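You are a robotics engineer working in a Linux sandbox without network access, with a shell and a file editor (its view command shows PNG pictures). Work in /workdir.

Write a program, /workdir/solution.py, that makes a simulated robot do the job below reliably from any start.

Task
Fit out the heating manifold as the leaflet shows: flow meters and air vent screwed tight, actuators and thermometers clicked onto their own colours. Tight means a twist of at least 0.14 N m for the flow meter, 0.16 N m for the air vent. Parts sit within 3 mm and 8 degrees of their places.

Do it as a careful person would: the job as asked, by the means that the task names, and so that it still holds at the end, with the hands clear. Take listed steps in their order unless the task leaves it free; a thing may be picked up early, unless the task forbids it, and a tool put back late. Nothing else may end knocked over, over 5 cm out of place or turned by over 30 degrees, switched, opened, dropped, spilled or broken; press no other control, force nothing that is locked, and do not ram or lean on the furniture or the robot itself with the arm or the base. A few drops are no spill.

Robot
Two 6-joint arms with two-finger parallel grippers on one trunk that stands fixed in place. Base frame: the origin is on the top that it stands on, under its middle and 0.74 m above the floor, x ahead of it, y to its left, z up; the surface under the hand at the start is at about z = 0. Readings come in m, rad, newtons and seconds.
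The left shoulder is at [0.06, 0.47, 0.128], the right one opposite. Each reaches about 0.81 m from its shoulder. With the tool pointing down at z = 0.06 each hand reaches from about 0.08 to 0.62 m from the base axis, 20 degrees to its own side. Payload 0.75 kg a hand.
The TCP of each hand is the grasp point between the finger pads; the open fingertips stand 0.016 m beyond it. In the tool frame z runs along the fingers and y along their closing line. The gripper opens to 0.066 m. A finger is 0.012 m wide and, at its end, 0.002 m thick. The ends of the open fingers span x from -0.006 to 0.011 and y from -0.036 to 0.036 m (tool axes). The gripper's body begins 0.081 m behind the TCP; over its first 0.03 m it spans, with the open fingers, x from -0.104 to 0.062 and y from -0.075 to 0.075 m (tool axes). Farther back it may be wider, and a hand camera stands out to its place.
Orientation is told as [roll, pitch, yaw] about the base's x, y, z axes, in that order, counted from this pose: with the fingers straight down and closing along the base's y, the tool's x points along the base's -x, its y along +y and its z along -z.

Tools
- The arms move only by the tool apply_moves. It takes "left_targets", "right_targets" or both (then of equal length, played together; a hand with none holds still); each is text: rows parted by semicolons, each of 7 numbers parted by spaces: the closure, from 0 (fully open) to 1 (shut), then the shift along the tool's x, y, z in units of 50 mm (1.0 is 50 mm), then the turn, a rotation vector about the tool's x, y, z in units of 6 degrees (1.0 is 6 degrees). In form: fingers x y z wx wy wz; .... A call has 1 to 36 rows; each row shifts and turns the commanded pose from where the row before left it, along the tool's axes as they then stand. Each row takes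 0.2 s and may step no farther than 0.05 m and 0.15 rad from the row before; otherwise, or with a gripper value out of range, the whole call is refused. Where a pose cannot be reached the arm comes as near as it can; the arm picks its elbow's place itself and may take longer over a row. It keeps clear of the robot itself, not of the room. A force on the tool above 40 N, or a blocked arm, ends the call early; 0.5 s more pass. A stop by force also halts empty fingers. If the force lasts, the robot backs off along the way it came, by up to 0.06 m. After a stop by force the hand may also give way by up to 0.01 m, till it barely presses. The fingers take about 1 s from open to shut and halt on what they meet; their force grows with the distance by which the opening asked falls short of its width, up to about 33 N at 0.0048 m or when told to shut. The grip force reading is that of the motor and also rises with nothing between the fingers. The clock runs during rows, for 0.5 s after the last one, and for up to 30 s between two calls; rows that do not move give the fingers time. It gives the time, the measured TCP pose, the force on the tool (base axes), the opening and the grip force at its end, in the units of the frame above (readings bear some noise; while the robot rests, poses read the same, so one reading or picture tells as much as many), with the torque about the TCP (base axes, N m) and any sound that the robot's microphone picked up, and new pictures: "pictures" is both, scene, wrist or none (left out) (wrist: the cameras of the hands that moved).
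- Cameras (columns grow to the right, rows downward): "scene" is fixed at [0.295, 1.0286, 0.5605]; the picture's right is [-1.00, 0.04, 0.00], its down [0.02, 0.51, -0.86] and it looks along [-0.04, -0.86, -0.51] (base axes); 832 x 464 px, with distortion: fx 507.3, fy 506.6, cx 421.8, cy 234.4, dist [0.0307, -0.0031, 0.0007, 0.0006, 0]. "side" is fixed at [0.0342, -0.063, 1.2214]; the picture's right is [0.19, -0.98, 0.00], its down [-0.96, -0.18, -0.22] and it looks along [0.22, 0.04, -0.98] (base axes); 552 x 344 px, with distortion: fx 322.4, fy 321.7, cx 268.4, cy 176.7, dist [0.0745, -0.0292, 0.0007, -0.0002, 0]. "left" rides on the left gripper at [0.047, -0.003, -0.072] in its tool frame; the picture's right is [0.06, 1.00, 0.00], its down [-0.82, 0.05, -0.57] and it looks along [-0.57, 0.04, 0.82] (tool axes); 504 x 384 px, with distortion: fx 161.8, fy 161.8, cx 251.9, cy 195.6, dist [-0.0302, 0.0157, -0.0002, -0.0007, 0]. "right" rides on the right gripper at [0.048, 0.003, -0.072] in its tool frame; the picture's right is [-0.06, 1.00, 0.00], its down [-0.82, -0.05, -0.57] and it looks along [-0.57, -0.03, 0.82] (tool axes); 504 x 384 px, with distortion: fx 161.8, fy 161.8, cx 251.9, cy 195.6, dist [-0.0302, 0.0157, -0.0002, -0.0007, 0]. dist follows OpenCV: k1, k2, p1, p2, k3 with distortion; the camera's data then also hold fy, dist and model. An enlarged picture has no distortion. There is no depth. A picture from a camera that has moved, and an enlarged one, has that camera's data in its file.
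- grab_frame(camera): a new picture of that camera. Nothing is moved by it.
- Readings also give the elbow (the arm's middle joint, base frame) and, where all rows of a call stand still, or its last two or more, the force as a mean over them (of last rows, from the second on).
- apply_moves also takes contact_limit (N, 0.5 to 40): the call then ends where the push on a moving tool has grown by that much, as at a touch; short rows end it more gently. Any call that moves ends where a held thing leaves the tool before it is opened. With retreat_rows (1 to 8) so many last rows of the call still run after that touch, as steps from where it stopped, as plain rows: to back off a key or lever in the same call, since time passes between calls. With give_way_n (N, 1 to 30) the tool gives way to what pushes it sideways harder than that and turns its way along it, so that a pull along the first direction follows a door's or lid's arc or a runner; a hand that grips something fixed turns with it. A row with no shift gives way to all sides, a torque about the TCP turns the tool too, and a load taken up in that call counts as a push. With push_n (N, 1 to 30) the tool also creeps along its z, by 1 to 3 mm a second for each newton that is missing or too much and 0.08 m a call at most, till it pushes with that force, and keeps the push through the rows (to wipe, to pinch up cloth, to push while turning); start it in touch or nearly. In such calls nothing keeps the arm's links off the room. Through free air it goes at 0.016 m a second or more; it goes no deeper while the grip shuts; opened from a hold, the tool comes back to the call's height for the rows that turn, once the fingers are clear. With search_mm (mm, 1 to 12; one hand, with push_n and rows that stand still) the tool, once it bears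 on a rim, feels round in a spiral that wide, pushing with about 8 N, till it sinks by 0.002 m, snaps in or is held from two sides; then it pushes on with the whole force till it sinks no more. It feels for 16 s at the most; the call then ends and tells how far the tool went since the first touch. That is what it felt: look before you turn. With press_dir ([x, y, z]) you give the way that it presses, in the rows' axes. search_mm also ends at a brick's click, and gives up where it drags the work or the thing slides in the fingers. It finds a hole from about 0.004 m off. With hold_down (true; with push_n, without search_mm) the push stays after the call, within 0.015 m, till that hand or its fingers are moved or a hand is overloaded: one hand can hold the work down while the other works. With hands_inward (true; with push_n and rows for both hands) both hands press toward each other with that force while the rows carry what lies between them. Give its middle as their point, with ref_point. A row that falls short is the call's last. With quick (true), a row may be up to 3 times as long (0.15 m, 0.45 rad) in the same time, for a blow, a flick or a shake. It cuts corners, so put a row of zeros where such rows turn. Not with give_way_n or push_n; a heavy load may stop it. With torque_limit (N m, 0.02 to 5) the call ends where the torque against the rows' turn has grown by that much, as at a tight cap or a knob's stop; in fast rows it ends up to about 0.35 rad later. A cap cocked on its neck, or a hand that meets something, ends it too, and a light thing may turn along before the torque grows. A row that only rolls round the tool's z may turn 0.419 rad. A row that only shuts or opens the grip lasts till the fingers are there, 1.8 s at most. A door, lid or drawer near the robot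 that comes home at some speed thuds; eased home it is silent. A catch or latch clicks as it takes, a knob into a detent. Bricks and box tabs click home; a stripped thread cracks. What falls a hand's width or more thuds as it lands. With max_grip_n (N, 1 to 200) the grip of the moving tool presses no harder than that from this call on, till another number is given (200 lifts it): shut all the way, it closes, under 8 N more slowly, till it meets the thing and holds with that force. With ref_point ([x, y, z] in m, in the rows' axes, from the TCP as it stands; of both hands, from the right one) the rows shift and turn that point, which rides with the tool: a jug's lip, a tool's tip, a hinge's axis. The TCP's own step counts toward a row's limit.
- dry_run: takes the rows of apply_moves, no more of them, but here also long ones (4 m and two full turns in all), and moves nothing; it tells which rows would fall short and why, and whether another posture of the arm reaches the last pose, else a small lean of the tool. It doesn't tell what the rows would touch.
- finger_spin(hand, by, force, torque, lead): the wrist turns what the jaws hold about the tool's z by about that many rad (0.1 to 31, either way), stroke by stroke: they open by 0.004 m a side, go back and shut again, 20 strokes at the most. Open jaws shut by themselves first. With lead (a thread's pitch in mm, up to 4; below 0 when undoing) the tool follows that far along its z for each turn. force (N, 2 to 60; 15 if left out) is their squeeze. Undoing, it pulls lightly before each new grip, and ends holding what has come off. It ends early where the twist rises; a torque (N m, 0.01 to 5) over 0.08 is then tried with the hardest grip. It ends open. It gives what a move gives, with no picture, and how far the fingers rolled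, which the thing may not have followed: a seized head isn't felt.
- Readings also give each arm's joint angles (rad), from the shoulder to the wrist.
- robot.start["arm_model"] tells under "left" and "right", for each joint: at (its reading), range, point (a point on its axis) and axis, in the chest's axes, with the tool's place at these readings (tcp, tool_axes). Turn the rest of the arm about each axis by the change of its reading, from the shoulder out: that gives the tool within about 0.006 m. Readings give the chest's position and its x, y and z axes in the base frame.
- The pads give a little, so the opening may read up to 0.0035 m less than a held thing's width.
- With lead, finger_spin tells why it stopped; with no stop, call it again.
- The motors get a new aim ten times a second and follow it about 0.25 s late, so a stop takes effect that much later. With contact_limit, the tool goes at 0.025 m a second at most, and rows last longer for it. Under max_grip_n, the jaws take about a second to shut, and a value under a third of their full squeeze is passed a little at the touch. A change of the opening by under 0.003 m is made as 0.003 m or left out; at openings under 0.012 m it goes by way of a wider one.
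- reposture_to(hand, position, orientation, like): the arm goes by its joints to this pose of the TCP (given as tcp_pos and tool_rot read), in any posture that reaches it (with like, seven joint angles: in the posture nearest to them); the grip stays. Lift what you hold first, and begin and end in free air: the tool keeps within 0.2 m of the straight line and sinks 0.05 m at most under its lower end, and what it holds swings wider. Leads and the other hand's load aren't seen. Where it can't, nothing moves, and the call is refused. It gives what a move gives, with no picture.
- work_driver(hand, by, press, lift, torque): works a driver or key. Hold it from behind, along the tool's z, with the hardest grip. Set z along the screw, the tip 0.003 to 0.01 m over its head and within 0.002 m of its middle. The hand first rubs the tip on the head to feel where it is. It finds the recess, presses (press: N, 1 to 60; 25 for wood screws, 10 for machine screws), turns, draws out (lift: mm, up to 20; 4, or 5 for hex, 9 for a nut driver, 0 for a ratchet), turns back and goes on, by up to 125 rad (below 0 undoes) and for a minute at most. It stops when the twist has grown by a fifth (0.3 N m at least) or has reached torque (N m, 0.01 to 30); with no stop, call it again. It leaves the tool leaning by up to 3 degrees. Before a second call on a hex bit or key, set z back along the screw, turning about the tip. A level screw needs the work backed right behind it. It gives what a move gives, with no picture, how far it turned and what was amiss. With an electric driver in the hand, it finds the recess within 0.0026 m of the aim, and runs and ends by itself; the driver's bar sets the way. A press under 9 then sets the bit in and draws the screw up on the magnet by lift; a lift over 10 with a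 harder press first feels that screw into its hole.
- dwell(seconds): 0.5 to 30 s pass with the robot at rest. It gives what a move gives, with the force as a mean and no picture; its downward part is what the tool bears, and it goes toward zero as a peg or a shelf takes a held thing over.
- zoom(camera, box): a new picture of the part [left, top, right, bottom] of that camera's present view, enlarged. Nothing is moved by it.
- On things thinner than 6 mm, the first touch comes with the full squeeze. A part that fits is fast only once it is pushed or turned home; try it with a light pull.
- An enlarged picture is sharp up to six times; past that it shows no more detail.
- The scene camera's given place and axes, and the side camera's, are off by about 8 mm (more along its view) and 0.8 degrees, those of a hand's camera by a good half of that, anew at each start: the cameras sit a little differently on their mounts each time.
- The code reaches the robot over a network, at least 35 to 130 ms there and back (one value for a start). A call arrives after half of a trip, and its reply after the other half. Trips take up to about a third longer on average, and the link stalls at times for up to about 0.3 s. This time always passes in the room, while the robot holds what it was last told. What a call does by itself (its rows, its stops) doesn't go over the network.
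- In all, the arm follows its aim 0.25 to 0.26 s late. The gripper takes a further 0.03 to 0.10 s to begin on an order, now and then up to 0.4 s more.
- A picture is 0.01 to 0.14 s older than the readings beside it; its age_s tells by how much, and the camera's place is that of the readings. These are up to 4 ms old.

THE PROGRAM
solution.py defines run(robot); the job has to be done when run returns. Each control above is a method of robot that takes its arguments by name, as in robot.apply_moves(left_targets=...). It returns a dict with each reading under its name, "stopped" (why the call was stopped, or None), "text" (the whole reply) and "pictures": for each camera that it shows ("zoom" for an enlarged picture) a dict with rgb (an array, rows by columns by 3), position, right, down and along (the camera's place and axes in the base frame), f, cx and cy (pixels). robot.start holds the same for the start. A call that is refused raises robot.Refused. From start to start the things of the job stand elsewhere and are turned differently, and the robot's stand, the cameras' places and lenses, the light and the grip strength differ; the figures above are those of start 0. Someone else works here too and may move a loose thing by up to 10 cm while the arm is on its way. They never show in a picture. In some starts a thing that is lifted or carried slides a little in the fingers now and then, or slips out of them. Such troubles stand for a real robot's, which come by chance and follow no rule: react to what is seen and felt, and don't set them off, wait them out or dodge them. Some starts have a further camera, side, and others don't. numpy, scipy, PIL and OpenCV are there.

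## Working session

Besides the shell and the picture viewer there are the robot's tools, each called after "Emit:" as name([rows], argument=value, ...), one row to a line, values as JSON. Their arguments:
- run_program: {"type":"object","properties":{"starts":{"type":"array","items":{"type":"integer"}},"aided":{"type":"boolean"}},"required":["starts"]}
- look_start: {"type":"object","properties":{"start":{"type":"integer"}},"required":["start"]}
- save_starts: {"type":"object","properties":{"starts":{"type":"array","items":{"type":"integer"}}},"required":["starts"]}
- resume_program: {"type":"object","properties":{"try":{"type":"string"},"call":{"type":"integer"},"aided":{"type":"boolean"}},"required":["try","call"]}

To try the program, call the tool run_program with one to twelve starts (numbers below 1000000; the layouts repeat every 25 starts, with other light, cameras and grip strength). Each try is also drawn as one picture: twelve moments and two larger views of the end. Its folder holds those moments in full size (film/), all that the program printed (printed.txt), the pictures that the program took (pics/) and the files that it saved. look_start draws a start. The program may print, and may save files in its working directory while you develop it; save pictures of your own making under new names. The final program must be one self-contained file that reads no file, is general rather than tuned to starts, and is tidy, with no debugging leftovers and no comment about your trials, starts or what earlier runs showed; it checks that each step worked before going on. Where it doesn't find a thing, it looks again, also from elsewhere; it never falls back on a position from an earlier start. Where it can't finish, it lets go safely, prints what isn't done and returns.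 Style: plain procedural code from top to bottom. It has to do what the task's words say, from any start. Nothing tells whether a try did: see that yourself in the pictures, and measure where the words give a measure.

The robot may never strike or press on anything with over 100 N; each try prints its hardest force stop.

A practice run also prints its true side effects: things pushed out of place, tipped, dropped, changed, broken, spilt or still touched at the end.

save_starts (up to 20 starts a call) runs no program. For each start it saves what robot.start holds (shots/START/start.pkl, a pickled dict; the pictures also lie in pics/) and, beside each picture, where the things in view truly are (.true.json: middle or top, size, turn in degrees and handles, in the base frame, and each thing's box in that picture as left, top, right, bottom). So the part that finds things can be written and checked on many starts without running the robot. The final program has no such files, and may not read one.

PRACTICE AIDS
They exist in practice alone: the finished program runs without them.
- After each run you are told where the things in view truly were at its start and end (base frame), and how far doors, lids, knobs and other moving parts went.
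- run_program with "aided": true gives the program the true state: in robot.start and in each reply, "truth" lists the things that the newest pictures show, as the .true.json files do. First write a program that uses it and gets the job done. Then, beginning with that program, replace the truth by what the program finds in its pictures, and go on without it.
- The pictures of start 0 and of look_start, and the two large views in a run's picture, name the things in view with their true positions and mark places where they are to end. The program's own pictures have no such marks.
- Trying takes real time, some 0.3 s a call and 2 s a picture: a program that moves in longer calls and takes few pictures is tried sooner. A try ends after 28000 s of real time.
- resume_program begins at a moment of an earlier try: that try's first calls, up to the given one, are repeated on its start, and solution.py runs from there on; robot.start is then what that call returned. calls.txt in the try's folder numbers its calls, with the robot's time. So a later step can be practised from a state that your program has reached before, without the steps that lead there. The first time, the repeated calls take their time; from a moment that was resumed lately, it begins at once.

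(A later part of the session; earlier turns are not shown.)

```bash
cd /workdir && export X="saved|plan|again [a-z ]* -|again (flow|coll|yel|gre|blue|ora)"; ./lg 028_start1 605 660 | cut -c1-130
```

```text
[605] push 6 0 -0.6,0.8,3.0 t0.2 Fz3
[606] push 6 0 -0.5,0.8,2.8 t0.1 Fz14
[607] push 14 0 -0.6,0.9,2.6 t0.1 Fz20
[608] push 22 0 -1.2,0.7,1.1 t0.1 Fz20
[609] push 22 0 -1.2,0.7,1.1 t0.1 Fz18
[610] push 28 0 -1.2,0.7,1.0 t0.1 Fz23
[611] push 33 0 -1.1,1.0,0.9 t0.2 Fz34
[614] home 0.588 256 [-1.08 0.36 0.05 -0.96 -0.63 -2.94]
[614] inspect valve insert 0.737 117 [0.4 0.09 0.11] [0.18 -0.62]
[614] ===== valve insert 7 t 1124.700 
[614] -> 2.328 right [280.83 -296.19 15.96] direct 0.019 [-0.61 0. 30.83] 7.500
[616] again valve insert 1.142 [0.73 77. 0.85 0. 0.75] [1.58 -0.89 0.6 ]
[617] settle [-1.05 -0.56 1.21]
[618] settle [-0.94 0.51 -1.76]
[619] settle [1.59 1.9 3.08]
[620] settle [-1.22 -1.28 -2.63]
[621] gripped 17.700 30.000 [1.15 1.17 28.58] [0.13 -0.01 -0.99] [-0.61 0. 30.83]
[624] held 0.641 126 [-6.3 0.65 -8.52] [-1.46 -25.51 -0.19]
[626] held 0.701 146 [5.62 -0.04 9. ] [0.26 23.78 -0.57]
[628] held 0.660 127 [-5.75 0.11 -8.74] [-0.29 -23.67 0.56]
[628] ===== valve insert 7 t 1159.200 the part has shifted too far in the fingers
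[631] push 2 0 0.1,0.4,53.8 t0.1 Fz4
[632] push 2 0 0.1,0.5,46.7 t0.1 Fz4
[633] push 2 0 0.1,0.3,39.2 t0.1 Fz3
[634] push 2 0 -0.2,-1.3,30.9 t0.3 Fz3
[635] push 2 0 0.2,-0.8,25.8 t0.1 Fz9
[636] push 2 0 0.1,-0.8,25.7 t0.1 Fz16
[641] found valve insert 0.677 [0.66 66. 0.21 0. 0.72] [157.15 -105.79 9.7 ] [-0.19 0.96 0.19]
[641] ===== valve insert 7 t 1181.000 
[641] -> 2.041 right [157.15 -105.79 9.7 ] direct 0.019 [14.18 0. 26.87] -37.500
[643] again valve insert 0.803 [0.66 168. 0.31 0. 0.74] [-0.54 0.84 0.23]
[643] ===== valve insert 7 t 1184.500 the part is not seen where it was
[644] ===== valve insert 7 t 1187.400 
[644] -> 1.645 right [156.61 -104.95 9.93] direct 0.019 [14.18 0. 26.87] -37.500
[646] again valve insert 0.841 [0.69 166. 0.33 0. 0.76] [-0.02 -0.33 -0.36]
[647] settle [-0.1 -0.75 -0.09]
[648] settle [0.39 0.04 1.04]
[649] gripped 17.500 30.200 [13.58 0.04 26.48] [-0.61 0. -0.79] [14.18 0. 26.87]
[652] held 0.837 248 [-0.01 0.05 -0.47] [0.35 0.9 -0.27]
[652] home 0.603 735 [-1.34 0.61 0.17 5.03 3.98 -12.24]
[653] settle [-1.54 -1.16 -1.71]
[654] settle [-0.28 0.56 0.88]
[655] settle [0.92 -0.48 -0.03]
[656] settle [-1.51 0.31 1.86]
[657] settle [0.21 0.66 -1.48]
[657] above 0.2,0.7,14.8 t0.1 Fz1
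[658] push 2 0 -0.2,0.9,14.1 t0.1 Fz5
[659] push 4 0 0.1,0.7,13.9 t0.1 Fz10
[660] push 4 2 0.2,-0.5,10.4 t0.7 Fz3
```

```bash
cd /workdir && wc -l src/*.py && cat src/a_head.py src/b_geom.py
```

```text
  122 src/a_head.py
  276 src/b_geom.py
  162 src/c_move.py
  245 src/d_see.py
  129 src/e_calib.py
  212 src/f_find.py
  118 src/g_plan.py
  167 src/h_handle.py
  199 src/i_mount.py
  152 src/j_job.py
 1782 total
"""Fits out the heating manifold as its leaflet shows.

Each arm first calibrates itself on the manifold's ports with its hand camera. The loose parts are found by their
colours and measured by fitting their outlines. Every part is then picked, measured in the fingers, set on its
place, screwed tight or clicked home, and checked. Lengths are in metres unless a table says millimetres.
"""
import cv2
import numpy as np
from scipy.ndimage import grey_dilation
from scipy.optimize import least_squares, linear_sum_assignment
from scipy.spatial.transform import Rotation

# ---------------------------------------------------------------- the robot

SHOULDERS = {"left": np.array([.06, .47, .128]), "right": np.array([.06, -.47, .128])}
UPPER_ARM, UPPER_BEND, FOREARM, HAND_LENGTH = .30585, .19595, .3, .1997
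JOINT_LOW = np.array([-2.3, -1.7, .15, -2.4, .25, -2.95])
JOINT_HIGH = np.array([2.3, 1.2, 2.95, 2.4, 2.14, 2.95])
JOINT_PLAY = np.array([2.5, 12.5, 5.5, 1.5, 2, 1]) / 1000
JOINT_STIFFNESS = np.array([75, 350, 270, 55, 100, 40])
LEFT_SIGNS = np.array([-1, 1, 1, -1, 1, -1])
PARKED = np.array([0, -.5, 1.65, 0, 1.9, 0])
FULL_GAP = .066
FINGERTIP = np.array([0, 0, .0155])
# Expected errors: joint readings (6), camera place and turn on the hand (3 + 3), arm base place and turn (3 + 3).
ERROR_SPREAD = np.array([30, 15, 15, 60, 40, 70, 5, 5, 7, 8, 8, 8, 2, 2, 2, 7, 7, 1]) / 1000
# Cross-sections of a finger in tool axes, mm: z, x from, x to, inner and outer y counted from the opening.
FINGER = np.array([[15.5, -2.5, 8, 0, 1.5], [0, -9.5, 10.5, 1.5, 9], [-35, -25.5, 18, 5, 24], [-52, -33, 27, 7, 26.5],
                   [-72, -26, 21, 8, 26]]) / 1000
# Balls round the gripper's body and its two camera stalks in tool axes, mm: x, y, z, radius.
HAND_BALLS = np.array([[x, y, -95, 22] for x in (-14, 8) for y in (-56, -28, 0, 28, 56)]
                      + [[50, 0, -83, 16], [30, 0, -100, 17], [-50, 0, -115, 20], [0, 0, -140, 42], [0, 0, -190, 42]]
                      + [[-85, y, z, 21] for y in (-12, 12) for z in (-102, -120)]) / 1000

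# ---------------------------------------------------------------- the things

ACTUATOR_COLOURS = ("blue", "green", "yellow", "orange")
PORT_LEVEL = .092


def actuator_profile(colour):
    return [(15.8, 0, "white"), (19.55, 0, "white"), (19.55, 36.9, colour), (19.55, 45, "white"), (19.55, 47.8, "white"),
            (15.4, 51.9, "white"), (11.6, 51.9, colour), (11.6, 54.7, colour), (0, 54.7, ""), (0, 30, "grey"), (15.8, 30, "grey")]


def thermometer_profile(colour):
    return [(0, 0, "steel"), (3.3, 0, "steel"), (4.25, 1.45, "steel"), (4.25, 14.1, colour), (17.5, 14.1, colour),
            (18.35, 14.95, colour), (18.35, 27.1, colour), (16.7, 28.3, colour), (15.5, 28.3, "white"), (0, 28.3, "")]


def boss_profile(inner, outer, colour):
    return [(inner, -16, ""), (outer, -16, colour), (outer, 0, colour), (inner, 0, "brass")]


# Every thing is a solid of revolution, mm: radius, height, and the look of the face that starts at this corner.
PROFILES = {
    "flow meter": [(0, 0, "brass"), (5.7, 0, "brass"), (6.95, 1.85, "brass"), (6.95, 9.05, "black"), (7.25, 9.25, "black"),
                   (7.25, 10.9, "black"), (6.9, 11.1, "brass"), (6.9, 13, "brass"), (11.5, 13, "brass"),
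                   (12.7, 14.2, "brass"), (12.7, 25.9, "brass"), (11.5, 27.05, "brass"), (7, 27.05, "glass"),
                   (7, 66, "glass"), (4.9, 69.2, "glass"), (0, 69.2, "")],
    "collar": [(8, 0, "red"), (13.3, 0, "red"), (14.1, .8, "red"), (14.1, 12.35, "red"), (13.3, 13.15, "red"),
               (8, 13.15, "red"), (7.6, 12.75, "red"), (7.6, .4, "red")],
    "air vent": [(0, 0, "brass"), (3.7, 0, "brass"), (4.9, 1.85, "brass"), (4.9, 13, "brass"), (8.95, 13, "brass"),
                 (8.95, 17, "brass"), (14.95, 21.05, "brass"), (14.95, 54, "brass"), (16, 54, "brass"), (16, 59.65, "brass"),
                 (4.8, 59.65, "black"), (4.8, 67.4, "black"), (4.1, 68.1, "black"), (0, 68.1, "")],
    "valve insert": [(0, 0, "brass"), (5.85, 0, "brass"), (7, 1.8, "brass"), (7, 3.85, "black"), (7.25, 4.05, "black"),
                     (7.25, 5.75, "black"), (7, 5.95, "brass"), (7, 8.85, "black"), (7.25, 9.05, "black"),
                     (7.25, 10.7, "black"), (7, 10.9, "brass"), (7, 13.35, "steel"), (9.3, 13.35, "steel"),
                     (9.3, 25.3, "grey"), (8.55, 26.05, "grey"), (1.85, 26.05, "steel"), (1.85, 31.7, "steel"), (0, 31.7, "")],
    **{f"{colour} actuator": actuator_profile(colour) for colour in ACTUATOR_COLOURS},
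    **{f"{colour} thermometer": thermometer_profile(colour) for colour in ("red", "blue")},
    "meter port": boss_profile(7.3, 13, "brass"),
    "vent port": boss_profile(5.3, 11, "brass"),
    **{f"{colour} port": boss_profile(4.9, 11, colour) for colour in ("red", "blue")},
    "seat": [(7.3, -16, ""), (17, -16, "ring"), (17, -13.3, "ring"), (14, -13.3, "brass"), (14, 0, "brass"), (7.3, 0, "brass")],
}
PROFILES["collared meter"] = (PROFILES["flow meter"][:12] + [(r, z + 27.1, "red") for r, z, _ in PROFILES["collar"][1:6]]
                              + [(7, 40.25, "glass")] + PROFILES["flow meter"][13:])
# Thin dark lines round a part, mm: radius, height.
LINES = {**{name: [(6.9, height) for height in (43.4, 49.4, 55.4, 61.4)] for name in ("flow meter", "collared meter")},
         **{f"{colour} actuator": [(19.6, 32.7)] for colour in ACTUATOR_COLOURS}}
# The tops of the ports from the manifold's middle, mm.
PORTS = ([("meter port", 55, y) for y in (82.5, 27.5, -27.5, -82.5)] + [("seat", -55, y) for y in (82.5, 27.5, -27.5, -82.5)]
         + [("vent port", 55, -140.5), ("red port", 55, 137.5), ("blue port", -55, 137.5)])
# The two wooden trays beside the manifold, from its middle, mm: centre x, y, half sizes x, y.
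TRAYS = [(3, 332, 60, 109), (-39, -337.5, 21, 109)]
# How the axis of a loose part may lean from upright, degrees.
RESTS = {"meter": (98, 70), "collar": (0, 90), "vent": (88,), "insert": (0, 78), "actuator": (90, 0, 180), "thermometer": (0, 25, 45, 180)}
# Where the fingers may hold a part, mm: width, height, and how good that is.
HOLDS = {"meter": [(25, 20.6, 0), (14, 40, -.5), (14, 50, -.7)], "collar": [(28, 7, 0), (28, 9.5, -.2)],
         "vent": [(30, 32, 0), (30, 42, 0)], "insert": [(19, 20, 0), (19, 23, -.2)],
         "actuator": [(39, 22, 0), (39, 34, 0)], "thermometer": [(36.6, 21, 0), (36.6, 24, -.2)]}
# For each kind of part: the level of its foot over the port's top when it is home; how far above home it is clear of its
# place, meets it, and has surely entered; and the fingertips' height on it and their opening when they work it from above.
MOUNTS = {"meter": dict(level=-.0125, clear=.0125, meets=.0125, entered=.009, touch=.0165, gap=.033),
          "collar": dict(level=.0146, clear=.0422, meets=.0422, entered=.037, touch=.0131, gap=.019),
          "vent": dict(level=-.0125, clear=.0125, meets=.0125, entered=.009, touch=.032, gap=.041),
          "insert": dict(level=-.0133, clear=.0133, meets=.0133, entered=.0108, touch=.026, gap=.008),
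          "actuator": dict(level=-.0116, clear=.03, meets=.0116, entered=.0075, touch=.0547, gap=.008),
          "thermometer": dict(level=-.0131, clear=.0131, meets=.0131, entered=.0095, touch=.0283, gap=.008)}
THREAD_PITCH = .0015
SCREWED, CLICKED, PLUGS = ("meter", "vent"), ("actuator", "thermometer"), ("meter", "vent", "insert", "thermometer")
# The leaflet's steps: which part goes on which port. The actuators' seats are read from the coloured rings.
STEPS = ([("flow meter", port) for port in range(4)] + [("collar", port) for port in range(4)] + [("air vent", 8)]
         + [("valve insert", port) for port in range(4, 8)] + [("actuator", port) for port in range(4, 8)]
         + [("red thermometer", 9), ("blue thermometer", 10)])
KIT = [name for name, _ in STEPS if name != "actuator"] + [f"{colour} actuator" for colour in ACTUATOR_COLOURS]
# Colours relative to the table's wood: log red/green, log green/blue, log green, and the spread of each.
TONES = {
    "wood": [(0, 0, 0, .03, .04, .1), (.07, .08, -.27, .04, .05, .15), (.14, .15, -.7, .06, .08, .3), (-.05, -.08, .16, .03, .04, .08)],
    "brass": [(.15, .58, -.46, .12, .2, .35), (-.04, .25, .1, .08, .17, .22)],
    "white": [(-.16, -.28, .3, .045, .06, .17), (-.1, -.2, 0, .05, .06, .22)],
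    "grey": [(-.14, -.26, .05, .045, .06, .3), (-.09, -.18, -.4, .05, .06, .35)],
    "glass": [(-.1, -.17, -.1, .055, .07, .22), (0, -.11, -.41, .1, .08, .22)],
    "black": [(.25, .3, -1.45, .15, .22, .4), (0, 0, -1.3, .1, .17, .45)],
    "red": [(1, 0, -1.6, .27, .2, .5), (.72, -.16, -.8, .22, .11, .3), (.4, -.2, -.4, .15, .08, .25)],
    "blue": [(-.55, -.72, -.56, .14, .1, .35), (-.28, -.5, -.4, .12, .1, .4)],
    "green": [(-.67, .2, -.28, .17, .13, .35), (-.4, 0, -.15, .14, .11, .3)],
    "yellow": [(.02, .66, -.15, .07, .22, .25), (-.08, .4, .2, .05, .22, .15)],
    "orange": [(.4, .46, -.48, .09, .16, .25), (.22, .2, -.13, .09, .2, .2)],
}

# ---------------------------------------------------------------- geometry

UP = np.array([0., 0, 1])
TOOL_DOWN = np.diag([-1., 1, -1])


class Trouble(Exception):
    """A step did not work out."""


def norm(v):
    return np.linalg.norm(v, axis=-1)


def unit(v):
    return v / np.maximum(norm(v), 1e-12)[..., None]


def turn(vector):
    """Rotation matrices of rotation vectors."""
    vector = np.asarray(vector, float)
    return Rotation.from_rotvec(vector.reshape(-1, 3)).as_matrix().reshape(vector.shape[:-1] + (3, 3))


def turn_of(R):
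    """Rotation vectors of rotation matrices."""
    return Rotation.from_matrix(R.reshape(-1, 3, 3)).as_rotvec().reshape(R.shape[:-1])


def about(axis, angle):
    """Rotation matrices about the x, y or z axis (0, 1, 2)."""
    i, j = (axis + 1) % 3, (axis + 2) % 3
    R = np.zeros(np.shape(angle) + (3, 3))
    R[..., axis, axis] = 1
    R[..., i, i] = R[..., j, j] = np.cos(angle)
    R[..., j, i] = np.sin(angle)
    R[..., i, j] = -R[..., j, i]
    return R


def back(R):
    return np.swapaxes(R, -1, -2)


def apply(R, v):
    return (R @ np.asarray(v)[..., None])[..., 0]


def frame_of(axis):
    """Axes whose z is the given one and whose y is level."""
    heading = np.arctan2(axis[1], axis[0])
    y = np.array([-np.sin(heading), np.cos(heading), 0])
    return np.column_stack([np.cross(y, axis), y, axis])


def angle_between(a, b):
    return np.arccos(np.clip((unit(a) * unit(b)).sum(-1), -1, 1))


def grid(*values):
    """All combinations of the values, one flat array for each."""
    return [a.ravel() for a in np.meshgrid(*values, indexing="ij")]


def make_shape(name):
    """What seeing and planning need to know of a profile."""
    corners = np.array([corner[:2] for corner in PROFILES[name]], float) / 1000
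    looks = [corner[2] for corner in PROFILES[name]]
    steps = np.roll(corners, -1, 0) - corners
    normals = unit(np.column_stack([steps[:, 1], -steps[:, 0]]))
    low, high = corners[:, 1].min(), corners[:, 1].max()
    opaque = np.zeros((int((high - low) * 4000) + 9, 100), np.uint8)
    cv2.fillPoly(opaque, [np.round((corners - [0, low]) * 4000 + [0, 4]).astype(np.int32)], 1)
    opaque = cv2.erode(opaque, np.ones((5, 5), np.uint8))
    if "glass" in looks:
        opaque[int((corners[looks.index("glass"), 1] - low) * 4000) + 4:] = 0
    skin = []
    for corner, step, normal, look in zip(corners, steps, normals, looks):
        rings = round(norm(step) / .0025 + .3) if look else 0
        for r, z in corner + np.outer((np.arange(rings) + .5) / max(rings, 1), step):
            count = max(4, round(2 * np.pi * r / .0025))
            for a in (np.arange(count) + z * 618 % 1) * 2 * np.pi / count:
                skin.append(([r * np.cos(a), r * np.sin(a), z], [normal[0] * np.cos(a), normal[0] * np.sin(a), normal[1]],
                             2 * np.pi * r / count * norm(step) / rings, look))
    hull = corners[cv2.convexHull(np.float32(corners * 1000), returnPoints=False)[:, 0]]
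    drums = []
    for (r, z), (dr, dz) in zip(corners, steps):
        radius = max(r, r + dr)
        if dz > 0 and drums and abs(drums[-1][0] - radius) < .0025:
            drums[-1] = (max(drums[-1][0], radius), drums[-1][1], z + dz)
        elif dz > 0:
            drums.append((radius, z, z + dz))
    return dict(corners=corners, looks=looks, steps=steps, normals=normals, low=low, high=high, radius=corners[:, 0].max(),
                opaque=opaque > 0, lines=np.reshape(LINES.get(name, []), (-1, 2)) / 1000, drums=drums,
                skin=[np.array(column) for column in zip(*skin)],
                hull=np.array([[r * np.cos(a), r * np.sin(a), z] for r, z in hull for a in np.arange(12) * np.pi / 6]))


SHAPES = {name: make_shape(name) for name in PROFILES}


def solid(name, foot, axis=UP):
    """A thing of this name whose profile starts at foot and runs along axis."""
    return dict(name=name, foot=np.array(foot, float), axis=np.array(axis, float))


def middle(thing):
    shape = SHAPES[thing["name"]]
    return thing["foot"] + thing["axis"] * (shape["low"] + shape["high"]) / 2


def moved(thing, p, R):
    """The thing as it lies in the outer axes, where its own axes lie at p, R."""
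    return dict(thing, foot=p + R @ thing["foot"], axis=R @ thing["axis"])


def seen_from(thing, p, R):
    """The thing as it lies in the axes p, R."""
    return moved(thing, -R.T @ p, R.T)


def kind_of(thing):
    return thing["name"].split()[-1]


def resting(name, lean, heading, spot):
    """The part on the table with its middle over the spot."""
    shape, axis = SHAPES[name], about(2, heading) @ about(1, lean) @ UP
    return solid(name, [*(spot[:2] - axis[:2] * shape["high"] / 2), (shape["corners"] @ [np.sin(lean), -np.cos(lean)]).max()], axis)


def hull_of(thing):
    return thing["foot"] + SHAPES[thing["name"]]["hull"] @ frame_of(thing["axis"]).T


def ports_at(p, R):
    return [moved(solid(name, [x / 1000, y / 1000, 0]), p, R) for name, x, y in PORTS]


# ---------------------------------------------------------------- the arm's model

def forward(q):
    """Elbow, wrist and TCP from the shoulder, and the tool's axes, at these joint angles."""
    waist = about(2, q[..., 0])
    forearm = waist @ about(1, q[..., 1] + q[..., 2])
    R = forearm @ about(2, q[..., 3]) @ about(1, q[..., 4]) @ about(2, q[..., 5])
    elbow = (waist @ about(1, q[..., 1] + UPPER_BEND))[..., 2] * UPPER_ARM
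    wrist = elbow + forearm[..., 2] * FOREARM
    return elbow, wrist, wrist + R[..., 2] * HAND_LENGTH, R


def inverse(p, R):
    """The joint angles for a TCP given from the shoulder; NaN where it is out of reach."""
    wrist = p - R[..., 2] * HAND_LENGTH
    waist = np.arctan2(wrist[..., 1], wrist[..., 0])
    cosine = (norm(wrist) ** 2 - UPPER_ARM ** 2 - FOREARM ** 2) / (2 * UPPER_ARM * FOREARM)
    bend = np.arccos(np.where(abs(cosine) < 1, cosine, np.nan))
    upper = np.arctan2(norm(wrist[..., :2]), wrist[..., 2]) - np.arctan2(FOREARM * np.sin(bend), UPPER_ARM + FOREARM * np.cos(bend))
    M = back(about(2, waist) @ about(1, upper + bend)) @ R
    return np.stack([waist, upper - UPPER_BEND, bend + UPPER_BEND, np.arctan2(M[..., 1, 2], M[..., 0, 2]),
                     np.arccos(np.clip(M[..., 2, 2], -1, 1)), np.arctan2(M[..., 2, 1], -M[..., 2, 0])], -1)


def tool_pose(arm, q=None, errors=None):
    """Where the tool truly is when the joints read q."""
    errors = arm["errors"] if errors is None else errors
    p, R = forward((arm["q"] if q is None else q) + errors[:6])[2:]
    base = turn(errors[15:])
    return SHOULDERS[arm["side"]] + errors[12:15] + p @ base.T, base @ R


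def camera_pose(arm, q=None, errors=None):
    errors = arm["errors"] if errors is None else errors
    p, R = tool_pose(arm, q, errors)
    return p + apply(R, arm["mount"][0] + errors[6:9]), R @ turn(errors[9:12]) @ arm["mount"][1]


def joints_for(arm, p, R):
    """The joint readings at which the tool truly is at p, R."""
    errors = arm["errors"]
    base = turn(errors[15:])
    return inverse((p - SHOULDERS[arm["side"]] - errors[12:15]) @ base, base.T @ R) - errors[:6]


def joint_margin(q):
    """How far the joints are from their limits; below zero where they are out of range."""
    margins = np.minimum(q - JOINT_LOW, JOINT_HIGH - q)
    return np.nan_to_num(np.minimum(margins.min(-1), q[..., 2] - UPPER_BEND - .25), nan=-1)


# ---------------------------------------------------------------- keeping clear

def box(centre, half, R=np.eye(3)):
    return dict(centre=np.array(centre, float), half=np.array(half, float), R=R)


def drum(foot, axis, radius, low, high):
    return dict(centre=foot + axis * (low + high) / 2, half=np.array([radius, (high - low) / 2]), R=frame_of(axis))


def drums_of(things):
    return [drum(thing["foot"], thing["axis"], *size) for thing in things for size in SHAPES[thing["name"]]["drums"]]


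def distance_to(body, points):
    local = abs((points - body["centre"]) @ body["R"])
    if len(body["half"]) == 2:
        local = np.stack([np.hypot(local[..., 0], local[..., 1]), local[..., 2]], -1)
    local -= body["half"]
    return norm(np.maximum(local, 0)) + np.minimum(local.max(-1), 0)


def finger_points(gap, heights):
    """Points round both fingers at these heights along the tool: finger, point, xyz."""
    points = []
    for z in heights:
        x0, x1, y0, y1 = (np.interp(-z, -FINGER[:, 0], FINGER[:, k]) for k in range(1, 5))
        points += [[x, gap / 2 + y, z] for x in np.linspace(x0, x1, 3 if z > -.01 else 4) for y in (y0, y1)]
    return np.array([points, np.multiply(points, [1, -1, 1])])


def hand_balls(gap, held=None):
    """Balls (x, y, z, radius) in tool axes that stand for the hand and what it holds."""
    points = finger_points(gap, [.0155, .008, 0, -.011, -.023, -.036, -.052]).reshape(-1, 3)
    if held:
        points = np.vstack([points, hull_of(held)[::2]])
    return np.vstack([np.column_stack([points, np.zeros(len(points))]), HAND_BALLS])


def clearance(arm, q, balls, bodies, enough=.03):
    """For each row of joint readings, how far arm and hand stay from the table and the bodies."""
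    p, R = tool_pose(arm, q)
    elbow, wrist = (SHOULDERS[arm["side"]] + point for point in forward(q)[:2])
    forearm = elbow[:, None] + (wrist - elbow)[:, None] * np.linspace(0, .85, 6)[:, None]
    points = np.concatenate([p[:, None] + balls[:, :3] @ back(R), forearm], 1)
    radii = np.append(balls[:, 3], np.full(6, .04))
    least = np.minimum((points[..., 2] - radii).min(1) + .004, enough)
    for body in bodies:
        near = distance_to(body, p - R[..., 2] * .06) < .13 + enough
        near |= distance_to(body, forearm).min(1) < .1
        if near.any():
            least[near] = np.minimum(least[near], (distance_to(body, points[near]) - radii).min(1) + body.get("slack", 0))
    return least


def leaflet_body(foot, heading, half_width):
    """The board that leans back from this foot, with the stand behind it."""
    R = about(2, heading) @ about(1, .58)
    return box(foot + R @ [.1, 0, .155], [.1, half_width, .155], R)


def fixed_bodies(job):
    """The robot's own stand and everything on the table that is no part of the kit."""
    bodies = [drum(np.zeros(3), UP, .056, 0, .09), drum(np.zeros(3), UP, .035, 0, .2), job["leaflet"]]
    for shoulder in SHOULDERS.values():
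        foot = shoulder * [1, 1, 0]
        bodies += [drum(foot, UP, .11, 0, .022), drum(foot, UP, .065, 0, .17), box(foot + [-.13, 0, .03], [.08, .06, .035])]
    if job["manifold"]:
        p, R = job["manifold"]
        for x in (-.055, .055):
            bodies.append(box(p + R @ [x, 0, -.054], [.019, .18, .038], R))
        for y in (-.11, .11):
            bodies.append(box(p + R @ [0, y, -.089], [.095, .01, .004], R))
        bodies += drums_of(ports_at(p, R))
        p, R = job["first seen"]
        for x, y, *half in np.array(TRAYS) / 1000:
            bodies.append(box(p * [1, 1, 0] + R @ [x, y, .0105], [*half, .0105], R))
    return bodies


def obstacles(job, but=()):
    """All that the arm has to keep clear of. Until the table is surveyed, anything may lie on it."""
    parts = [part for part in job["parts"] if not any(part is other for other in but)]
    return fixed_bodies(job) + drums_of(parts) + ([] if job["surveyed"] else [box([.3, 0, 0], [.5, .9, .095])])
```

```bash
cd /workdir && cat src/c_move.py src/g_plan.py
```

```text
# ---------------------------------------------------------------- moving

def clicked(reply):
    return any(line.startswith("heard") and ("snap" in line or "click" in line) for line in reply.get("text", "").splitlines())


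def take_readings(arm, reply):
    """Notes the arm's state from a reply. Unless it presses, the motors' aim is within the joints' play."""
    side = arm["side"]
    R = Rotation.from_euler("xyz", reply[side + "_tool_rot"]).as_matrix() @ TOOL_DOWN
    q = inverse(np.array(reply[side + "_tcp_pos"]) - SHOULDERS[side], R)
    read = np.delete(reply[side + "_joint angles"], 2) * (LEFT_SIGNS if side == "left" else 1)
    arm["q"] = q if abs(q - read).max() < .02 else read
    arm["gap"] = reply[side + "_finger_gap"]
    arm["reply"] = reply
    arm["clicks"] += clicked(reply)
    if reply.get("stopped") or arm["aim"] is None:
        arm["aim"] = arm["q"]
    elif not arm["pressing"]:
        arm["aim"] = np.clip(arm["aim"], arm["q"] - JOINT_PLAY, arm["q"] + JOINT_PLAY)
    return reply


def make_arm(robot, side):
    """An arm with its camera as it is told to be mounted."""
    arm = dict(robot=robot, side=side, errors=np.zeros(18), sightings=[], closure=0., held=None, aim=None, pressing=False, clicks=0)
    take_readings(arm, robot.start)
    picture = robot.start["pictures"].get(side) or robot.grab_frame(camera=side)["pictures"][side]
    p, R = tool_pose(arm)
    axes = Rotation.from_matrix(np.column_stack([picture["right"], picture["down"], picture["along"]])).as_matrix()
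    arm["mount"] = R.T @ (picture["position"] - p), R.T @ axes
    arm["lens"] = dict(f=picture["f"], centre=np.array([picture["cx"], picture["cy"]]), size=np.array(picture["rgb"].shape[1::-1]))
    return arm


def send(arm, steps, **options):
    """Plays rows of shift and turn in tool axes, at the present closure."""
    rows = np.column_stack([np.full(len(steps), arm["closure"]), steps / np.repeat([.05, np.radians(6)], 3)])
    for first in range(0, len(rows), 36):
        text = "; ".join(" ".join(f"{value:.5f}" for value in row) for row in rows[first:first + 36])
        reply = arm["robot"].apply_moves(**{arm["side"] + "_targets": text}, **options)
        if reply["stopped"]:
            break
    return take_readings(arm, reply)


def steer(arm, aims, pace=1., rest=2, **options):
    """Takes the motors' aim through these joint readings."""
    steps = []
    for a, b in zip([arm["aim"], *aims], aims):
        for count in range(1, 200):
            p, R = forward(np.linspace(a, b, count + 1))[2:]
            leg = np.hstack([apply(back(R[:-1]), p[1:] - p[:-1]), turn_of(back(R[:-1]) @ R[1:])])
            if norm(leg[:, :3]).max() < .045 * pace and norm(leg[:, 3:]).max() < .14 * pace:
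                break
        steps += list(leg)
    arm["aim"] = aims[-1]
    return send(arm, np.vstack([steps, np.zeros((rest, 6))]), **options)


def follow(arm, path, **options):
    """Moves freely through these joint readings, leading each joint by its play."""
    start = arm["q"]
    legs = np.diff([start, *path], axis=0)
    leads = np.clip(legs / .0015, -1, 1) * JOINT_PLAY
    arm["pressing"] = False
    reply = steer(arm, path + leads, **options)
    if not reply["stopped"]:
        dragged = ((arm["q"] - start) * np.sign(legs[-1]) > .002) | (abs(legs[-1]) > .03)
        arm["aim"] = np.where(dragged, arm["q"] + leads[-1], arm["aim"])
    return reply


def press(arm, q, point, forces, pace=.1):
    """Aims beyond the joint readings q, so that this point of the tool presses with these forces in turn."""
    p, R = tool_pose(arm, q + np.vstack([np.zeros(6), np.eye(6) * 1e-6]))
    spots = p + R @ point
    levers = (spots[1:] - spots[0]) / 1e-6
    arm["pressing"] = True
    return steer(arm, q + np.reshape(forces, (-1, 3)) @ levers.T / JOINT_STIFFNESS, pace)


def ease(arm):
    """Stops pressing."""
    steer(arm, [arm["q"]], pace=.3, rest=1)
    arm["pressing"] = False


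def line_to(arm, p, R, start=None):
    """Joint readings along the straight line of the TCP to p, R."""
    p0, R0 = tool_pose(arm, start)
    spin = turn_of(R @ R0.T)
    shares = np.linspace(0, 1, 2 + int(norm(p - p0) / .012 + norm(spin) / .12))[1:, None]
    return joints_for(arm, p0 + shares * (p - p0), turn(shares * spin) @ R0)


def slide(arm, p, R, **options):
    """Moves the tool straight to p, R."""
    path = line_to(arm, p, R)
    if joint_margin(path).min() < -.06 or abs(np.diff([arm["q"], *path], axis=0)).max() > .6:
        raise Trouble("a straight move is out of reach")
    return follow(arm, path, **options)


def closure_for(gap):
    return float(np.clip(1 - gap / FULL_GAP, 0, 1))


def set_fingers(arm, gap):
    arm["closure"] = closure_for(gap)
    return send(arm, np.zeros((3, 6)))


def risen(arm, q, height):
    """Joint readings with the TCP raised to this height, the tool leaning outward where it has to."""
    p, R = tool_pose(arm, q)
    outward = unit((p - SHOULDERS[arm["side"]]) * [1, 1, 0])
    lean, inward = grid(np.arange(0, 1.3, .1), [0, .04, .08, .14])
    ways = joints_for(arm, np.append(p[:2], max(p[2], height)) - inward[:, None] * outward, turn(lean[:, None] * np.cross(outward, UP)) @ R)
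    cost = lean + inward * 8 + 9 * (joint_margin(ways) < 0) + 9 * (np.nan_to_num(abs(ways - q).max(1), nan=9) > 1.5)
    return ways[cost.argmin()] if cost.min() < 9 else q


def travel(job, arm, goal, rest=2):
    """Takes the arm to these joint readings by a way that keeps clear of everything known."""
    if joint_margin(goal) < -.06:
        raise Trouble("a pose is out of reach")
    bodies, balls = obstacles(job), hand_balls(max(arm["gap"], FULL_GAP * (1 - arm["closure"])), arm["held"])
    ends = clearance(arm, np.array([arm["q"], goal]), balls, bodies)
    best = None
    for height, home in [(0, 0), (.13, 0), (.2, 0), (.27, 0), (.33, 0), (.27, .5), (.33, 1)]:
        way = [arm["q"], risen(arm, arm["q"], height), risen(arm, goal, height), goal]
        between = (way[1] + way[2]) / 2
        between[1:5] += home * (PARKED - between)[1:5]
        way.insert(2, between)
        samples = np.vstack([np.linspace(a, b, 2 + int((abs(b - a) * [25, 25, 25, 10, 10, 6]).max())) for a, b in zip(way, way[1:])])
        from_ends = np.array([abs(samples - end).max(1) for end in (way[0], goal)]).T
        wanted = np.minimum((ends - .003 + from_ends * .06).min(1), .025)
        spare = (clearance(arm, samples, balls, bodies) - wanted).min()
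        if best is None or spare > best[0]:
            best = spare, way
        if spare >= 0:
            break
    spare, way = best
    if spare < -.015:
        raise Trouble("no clear way")
    path = [b for a, b in zip(way, way[1:]) if abs(b - a).max() > 1e-4] or [goal]
    reply = follow(arm, path, pace=.7 if arm["held"] else 1, rest=rest)
    if reply["stopped"]:
        raise Trouble(f"the arm was stopped on its way: {reply['stopped']}")
    if abs(arm["q"] - goal).max() > .03:
        follow(arm, [goal], rest=rest)


def take_turn(job, arm):
    """Parks the other arm, so that this one has the table to itself."""
    job["busy"] = arm["side"]
    for other in job["arms"]:
        if other is not arm and abs(other["q"] - PARKED).max() > .1:
            travel(job, other, PARKED, rest=0)


# ---------------------------------------------------------------- choosing grasps

PICK_RISE = .055
SPARE_GAP = .014


def make_grasps(name):
    """The ways in which the part can lie between the fingers, each as the part in tool axes."""
    grasps = []
    for width, height, merit in HOLDS[name.split()[-1]]:
        width, height = width / 1000, height / 1000
        fingers = finger_points(width, np.linspace(.0155, -.05, 14)).reshape(-1, 3)
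        for depth, angle in zip(*grid([.011, .005, -.001], np.radians(np.arange(-142.5, 143, 7.5)))):
            axis = np.array([np.sin(angle), 0, -np.cos(angle)])
            grasp = solid(name, [.002, 0, depth] - axis * height, axis)
            wider = [body for body in drums_of([grasp]) if body["half"][0] > width / 2 + .002]
            if name == "valve insert":
                wider.append(drum(grasp["foot"], axis, .014, -.003, .01))
            if all(distance_to(body, fingers).min() > .002 for body in wider):
                grasps.append(dict(grasp, width=width, R=np.column_stack([np.cross([0, 1, 0], axis), [0, 1, 0], axis]),
                                   merit=merit - 30 * max(depth - .005, 0) - .25 * min(abs(angle), 1.6)))
    return grasps


GRASPS = {name: make_grasps(name) for name in KIT}


def pose_for(held, goal, R):
    """The tool's pose, with axes near R, that brings what it holds to the goal."""
    axis = R @ held["axis"]
    R = turn(unit(np.cross(axis, goal["axis"])) * angle_between(axis, goal["axis"])) @ R
    return goal["foot"] - R @ held["foot"], R


def ways_to_hold(arm, part, rise, bodies, grasps, wanted=None):
    """For each grasp the best joint readings to hold the part as it lies, with room above; scores from 0 to 2, or below 0."""
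    index, azimuth = grid(np.arange(len(grasps)) if wanted is None else np.flatnonzero(wanted), np.arange(24) * np.pi / 12)
    R = frame_of(part["axis"]) @ about(2, azimuth) @ back(np.array([grasp["R"] for grasp in grasps]))[index]
    index, R = index[R[:, 2, 2] < -.4], R[R[:, 2, 2] < -.4]
    p = part["foot"] - apply(R, np.array([grasp["foot"] for grasp in grasps])[index])
    q = np.array([joints_for(arm, p + UP * rise * share, R) for share in (0, .4, 1)])
    margin = joint_margin(q).min(0)
    room = np.where(margin > .02, .02, -1)
    widths = np.array([grasp["width"] for grasp in grasps])[index]
    for width in set(widths):
        for level in q:
            some = (widths == width) & (room > .004)
            if some.any():
                room[some] = np.minimum(room[some], clearance(arm, level[some], hand_balls(width + SPARE_GAP), bodies, .02))
    scores = np.where(room > .004, np.sqrt(np.clip((room - .004) / .012, 0, 1)) + np.sqrt(np.clip(margin / .25, 0, 1)), -1)
    best, joints = np.full(len(grasps), -1.), np.zeros((len(grasps), 6))
    for k in np.argsort(scores - .04 * abs(np.nan_to_num(q[0][:, [3, 5]])).sum(1)):
        if scores[k] > 0:
            best[index[k]], joints[index[k]] = scores[k], q[0, k]
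    return best, joints


def ways_to_pick(job, arm, part, wanted=None, but=None):
    return ways_to_hold(arm, part, PICK_RISE, obstacles(job, [but or part]), GRASPS[part["name"]], wanted)


def bodies_round(job, goal):
    """The obstacles near a place on the manifold. The fingers may come close to what the part is set on."""
    return [dict(body, slack=.004 * (norm((body["centre"] - goal["foot"])[:2]) < .006)) for body in obstacles(job)]


def ways_to_mount(job, arm, goal, grasps, wanted=None):
    return ways_to_hold(arm, goal, MOUNTS[kind_of(goal)]["clear"] + .02, bodies_round(job, goal), grasps, wanted)


def best_pair(name, first, second):
    """The best grasp that suits two places: its score, the grasp, and the joint readings at both."""
    worth = np.minimum(first[0], second[0]) + .3 * (first[0] + second[0]) + [grasp["merit"] for grasp in GRASPS[name]]
    k = np.where((first[0] > 0) & (second[0] > 0), worth, -9).argmax()
    return (worth[k] if min(first[0][k], second[0][k]) > 0 else -9), GRASPS[name][k], first[1][k], second[1][k]


def staging_places(job, part, giver, taker, lean):
    """Free places on the table where the part could be laid down between two grasps, the likeliest first."""
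    spots = SEARCH_SPOTS[(SEARCH_SPOTS[:, 0] > .07) & (abs(SEARCH_SPOTS[:, 1]) < .5)]
    room = np.min([distance_to(body, spots) for body in obstacles(job, [part])], 0) - SHAPES[part["name"]]["high"] / 2
    reach = np.max([abs(norm(spots - SHOULDERS[arm["side"]]) - .38) for arm in (giver, taker)], 0)
    worth = np.where(room > .02, np.minimum(room, .06) - .5 * reach - .03 * norm(spots - middle(part)), -9)
    for _ in range(5):
        spot = spots[worth.argmax()]
        if worth.max() < -8:
            return
        worth[norm(spots - spot) < .06] = -9
        homeward = SHOULDERS[taker["side"]] - spot
        for swing in (0, .6, -.6, 1.2, -1.2) if lean else (0,):
            yield resting(part["name"], lean, np.arctan2(homeward[1], homeward[0]) + swing, spot)


def plan_carry(job, goal):
    """Chooses a loose part, an arm and a grasp to bring it to the goal, or else to a better place on the table."""
    name, plans = goal["name"], []
    mounts = [ways_to_mount(job, arm, goal, GRASPS[name]) for arm in job["arms"]]
    picks = [(part, arm, mount, ways_to_pick(job, arm, part)) for part in loose_parts(job, name) for arm, mount in zip(job["arms"], mounts)]
    for part, arm, mount, pick in picks:
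        worth, *way = best_pair(name, pick, mount)
        plans.append((worth - .4 * part.get("failures", 0), arm, part, goal, *way))
    note("plan", name, np.array([plan[0] for plan in plans]), "mount", np.array([m[0].max() for m in mounts]), "pick", np.array([p[3][0].max() for p in picks]))  #dbg
    for part, giver, _, pick in sorted(picks, key=lambda entry: -entry[3][0].max())[:3]:
        for taker, mount in sorted(zip(job["arms"], mounts), key=lambda entry: -entry[1][0].max()):
            for place in staging_places(job, part, giver, taker, np.radians(RESTS[kind_of(part)][0])) if min(pick[0].max(), mount[0].max()) > 0 else ():
                if max(plan[0] for plan in plans) > 1.3:
                    break
                worth, *way = best_pair(name, pick, ways_to_pick(job, giver, place, pick[0] > 0, part))
                if worth > 0:
                    onward = best_pair(name, ways_to_pick(job, taker, place, mount[0] > 0, part), mount)[0]
                    plans.append((min(worth + .5, onward) - .7, giver, part, place, *way))
    worth, *plan = max(plans, key=lambda plan: plan[0])
    if worth < -5:
        raise Trouble(f"no grasp brings a {name} to its place")
    note("   ->", worth, plan[0]["side"], middle(plan[1]) * 1000, "staging" if plan[2] is not goal else "direct", plan[3]["width"], plan[3]["foot"] * 1000, np.degrees(np.arctan2(plan[3]["axis"][0], -plan[3]["axis"][2])))  #dbg
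    return plan
```

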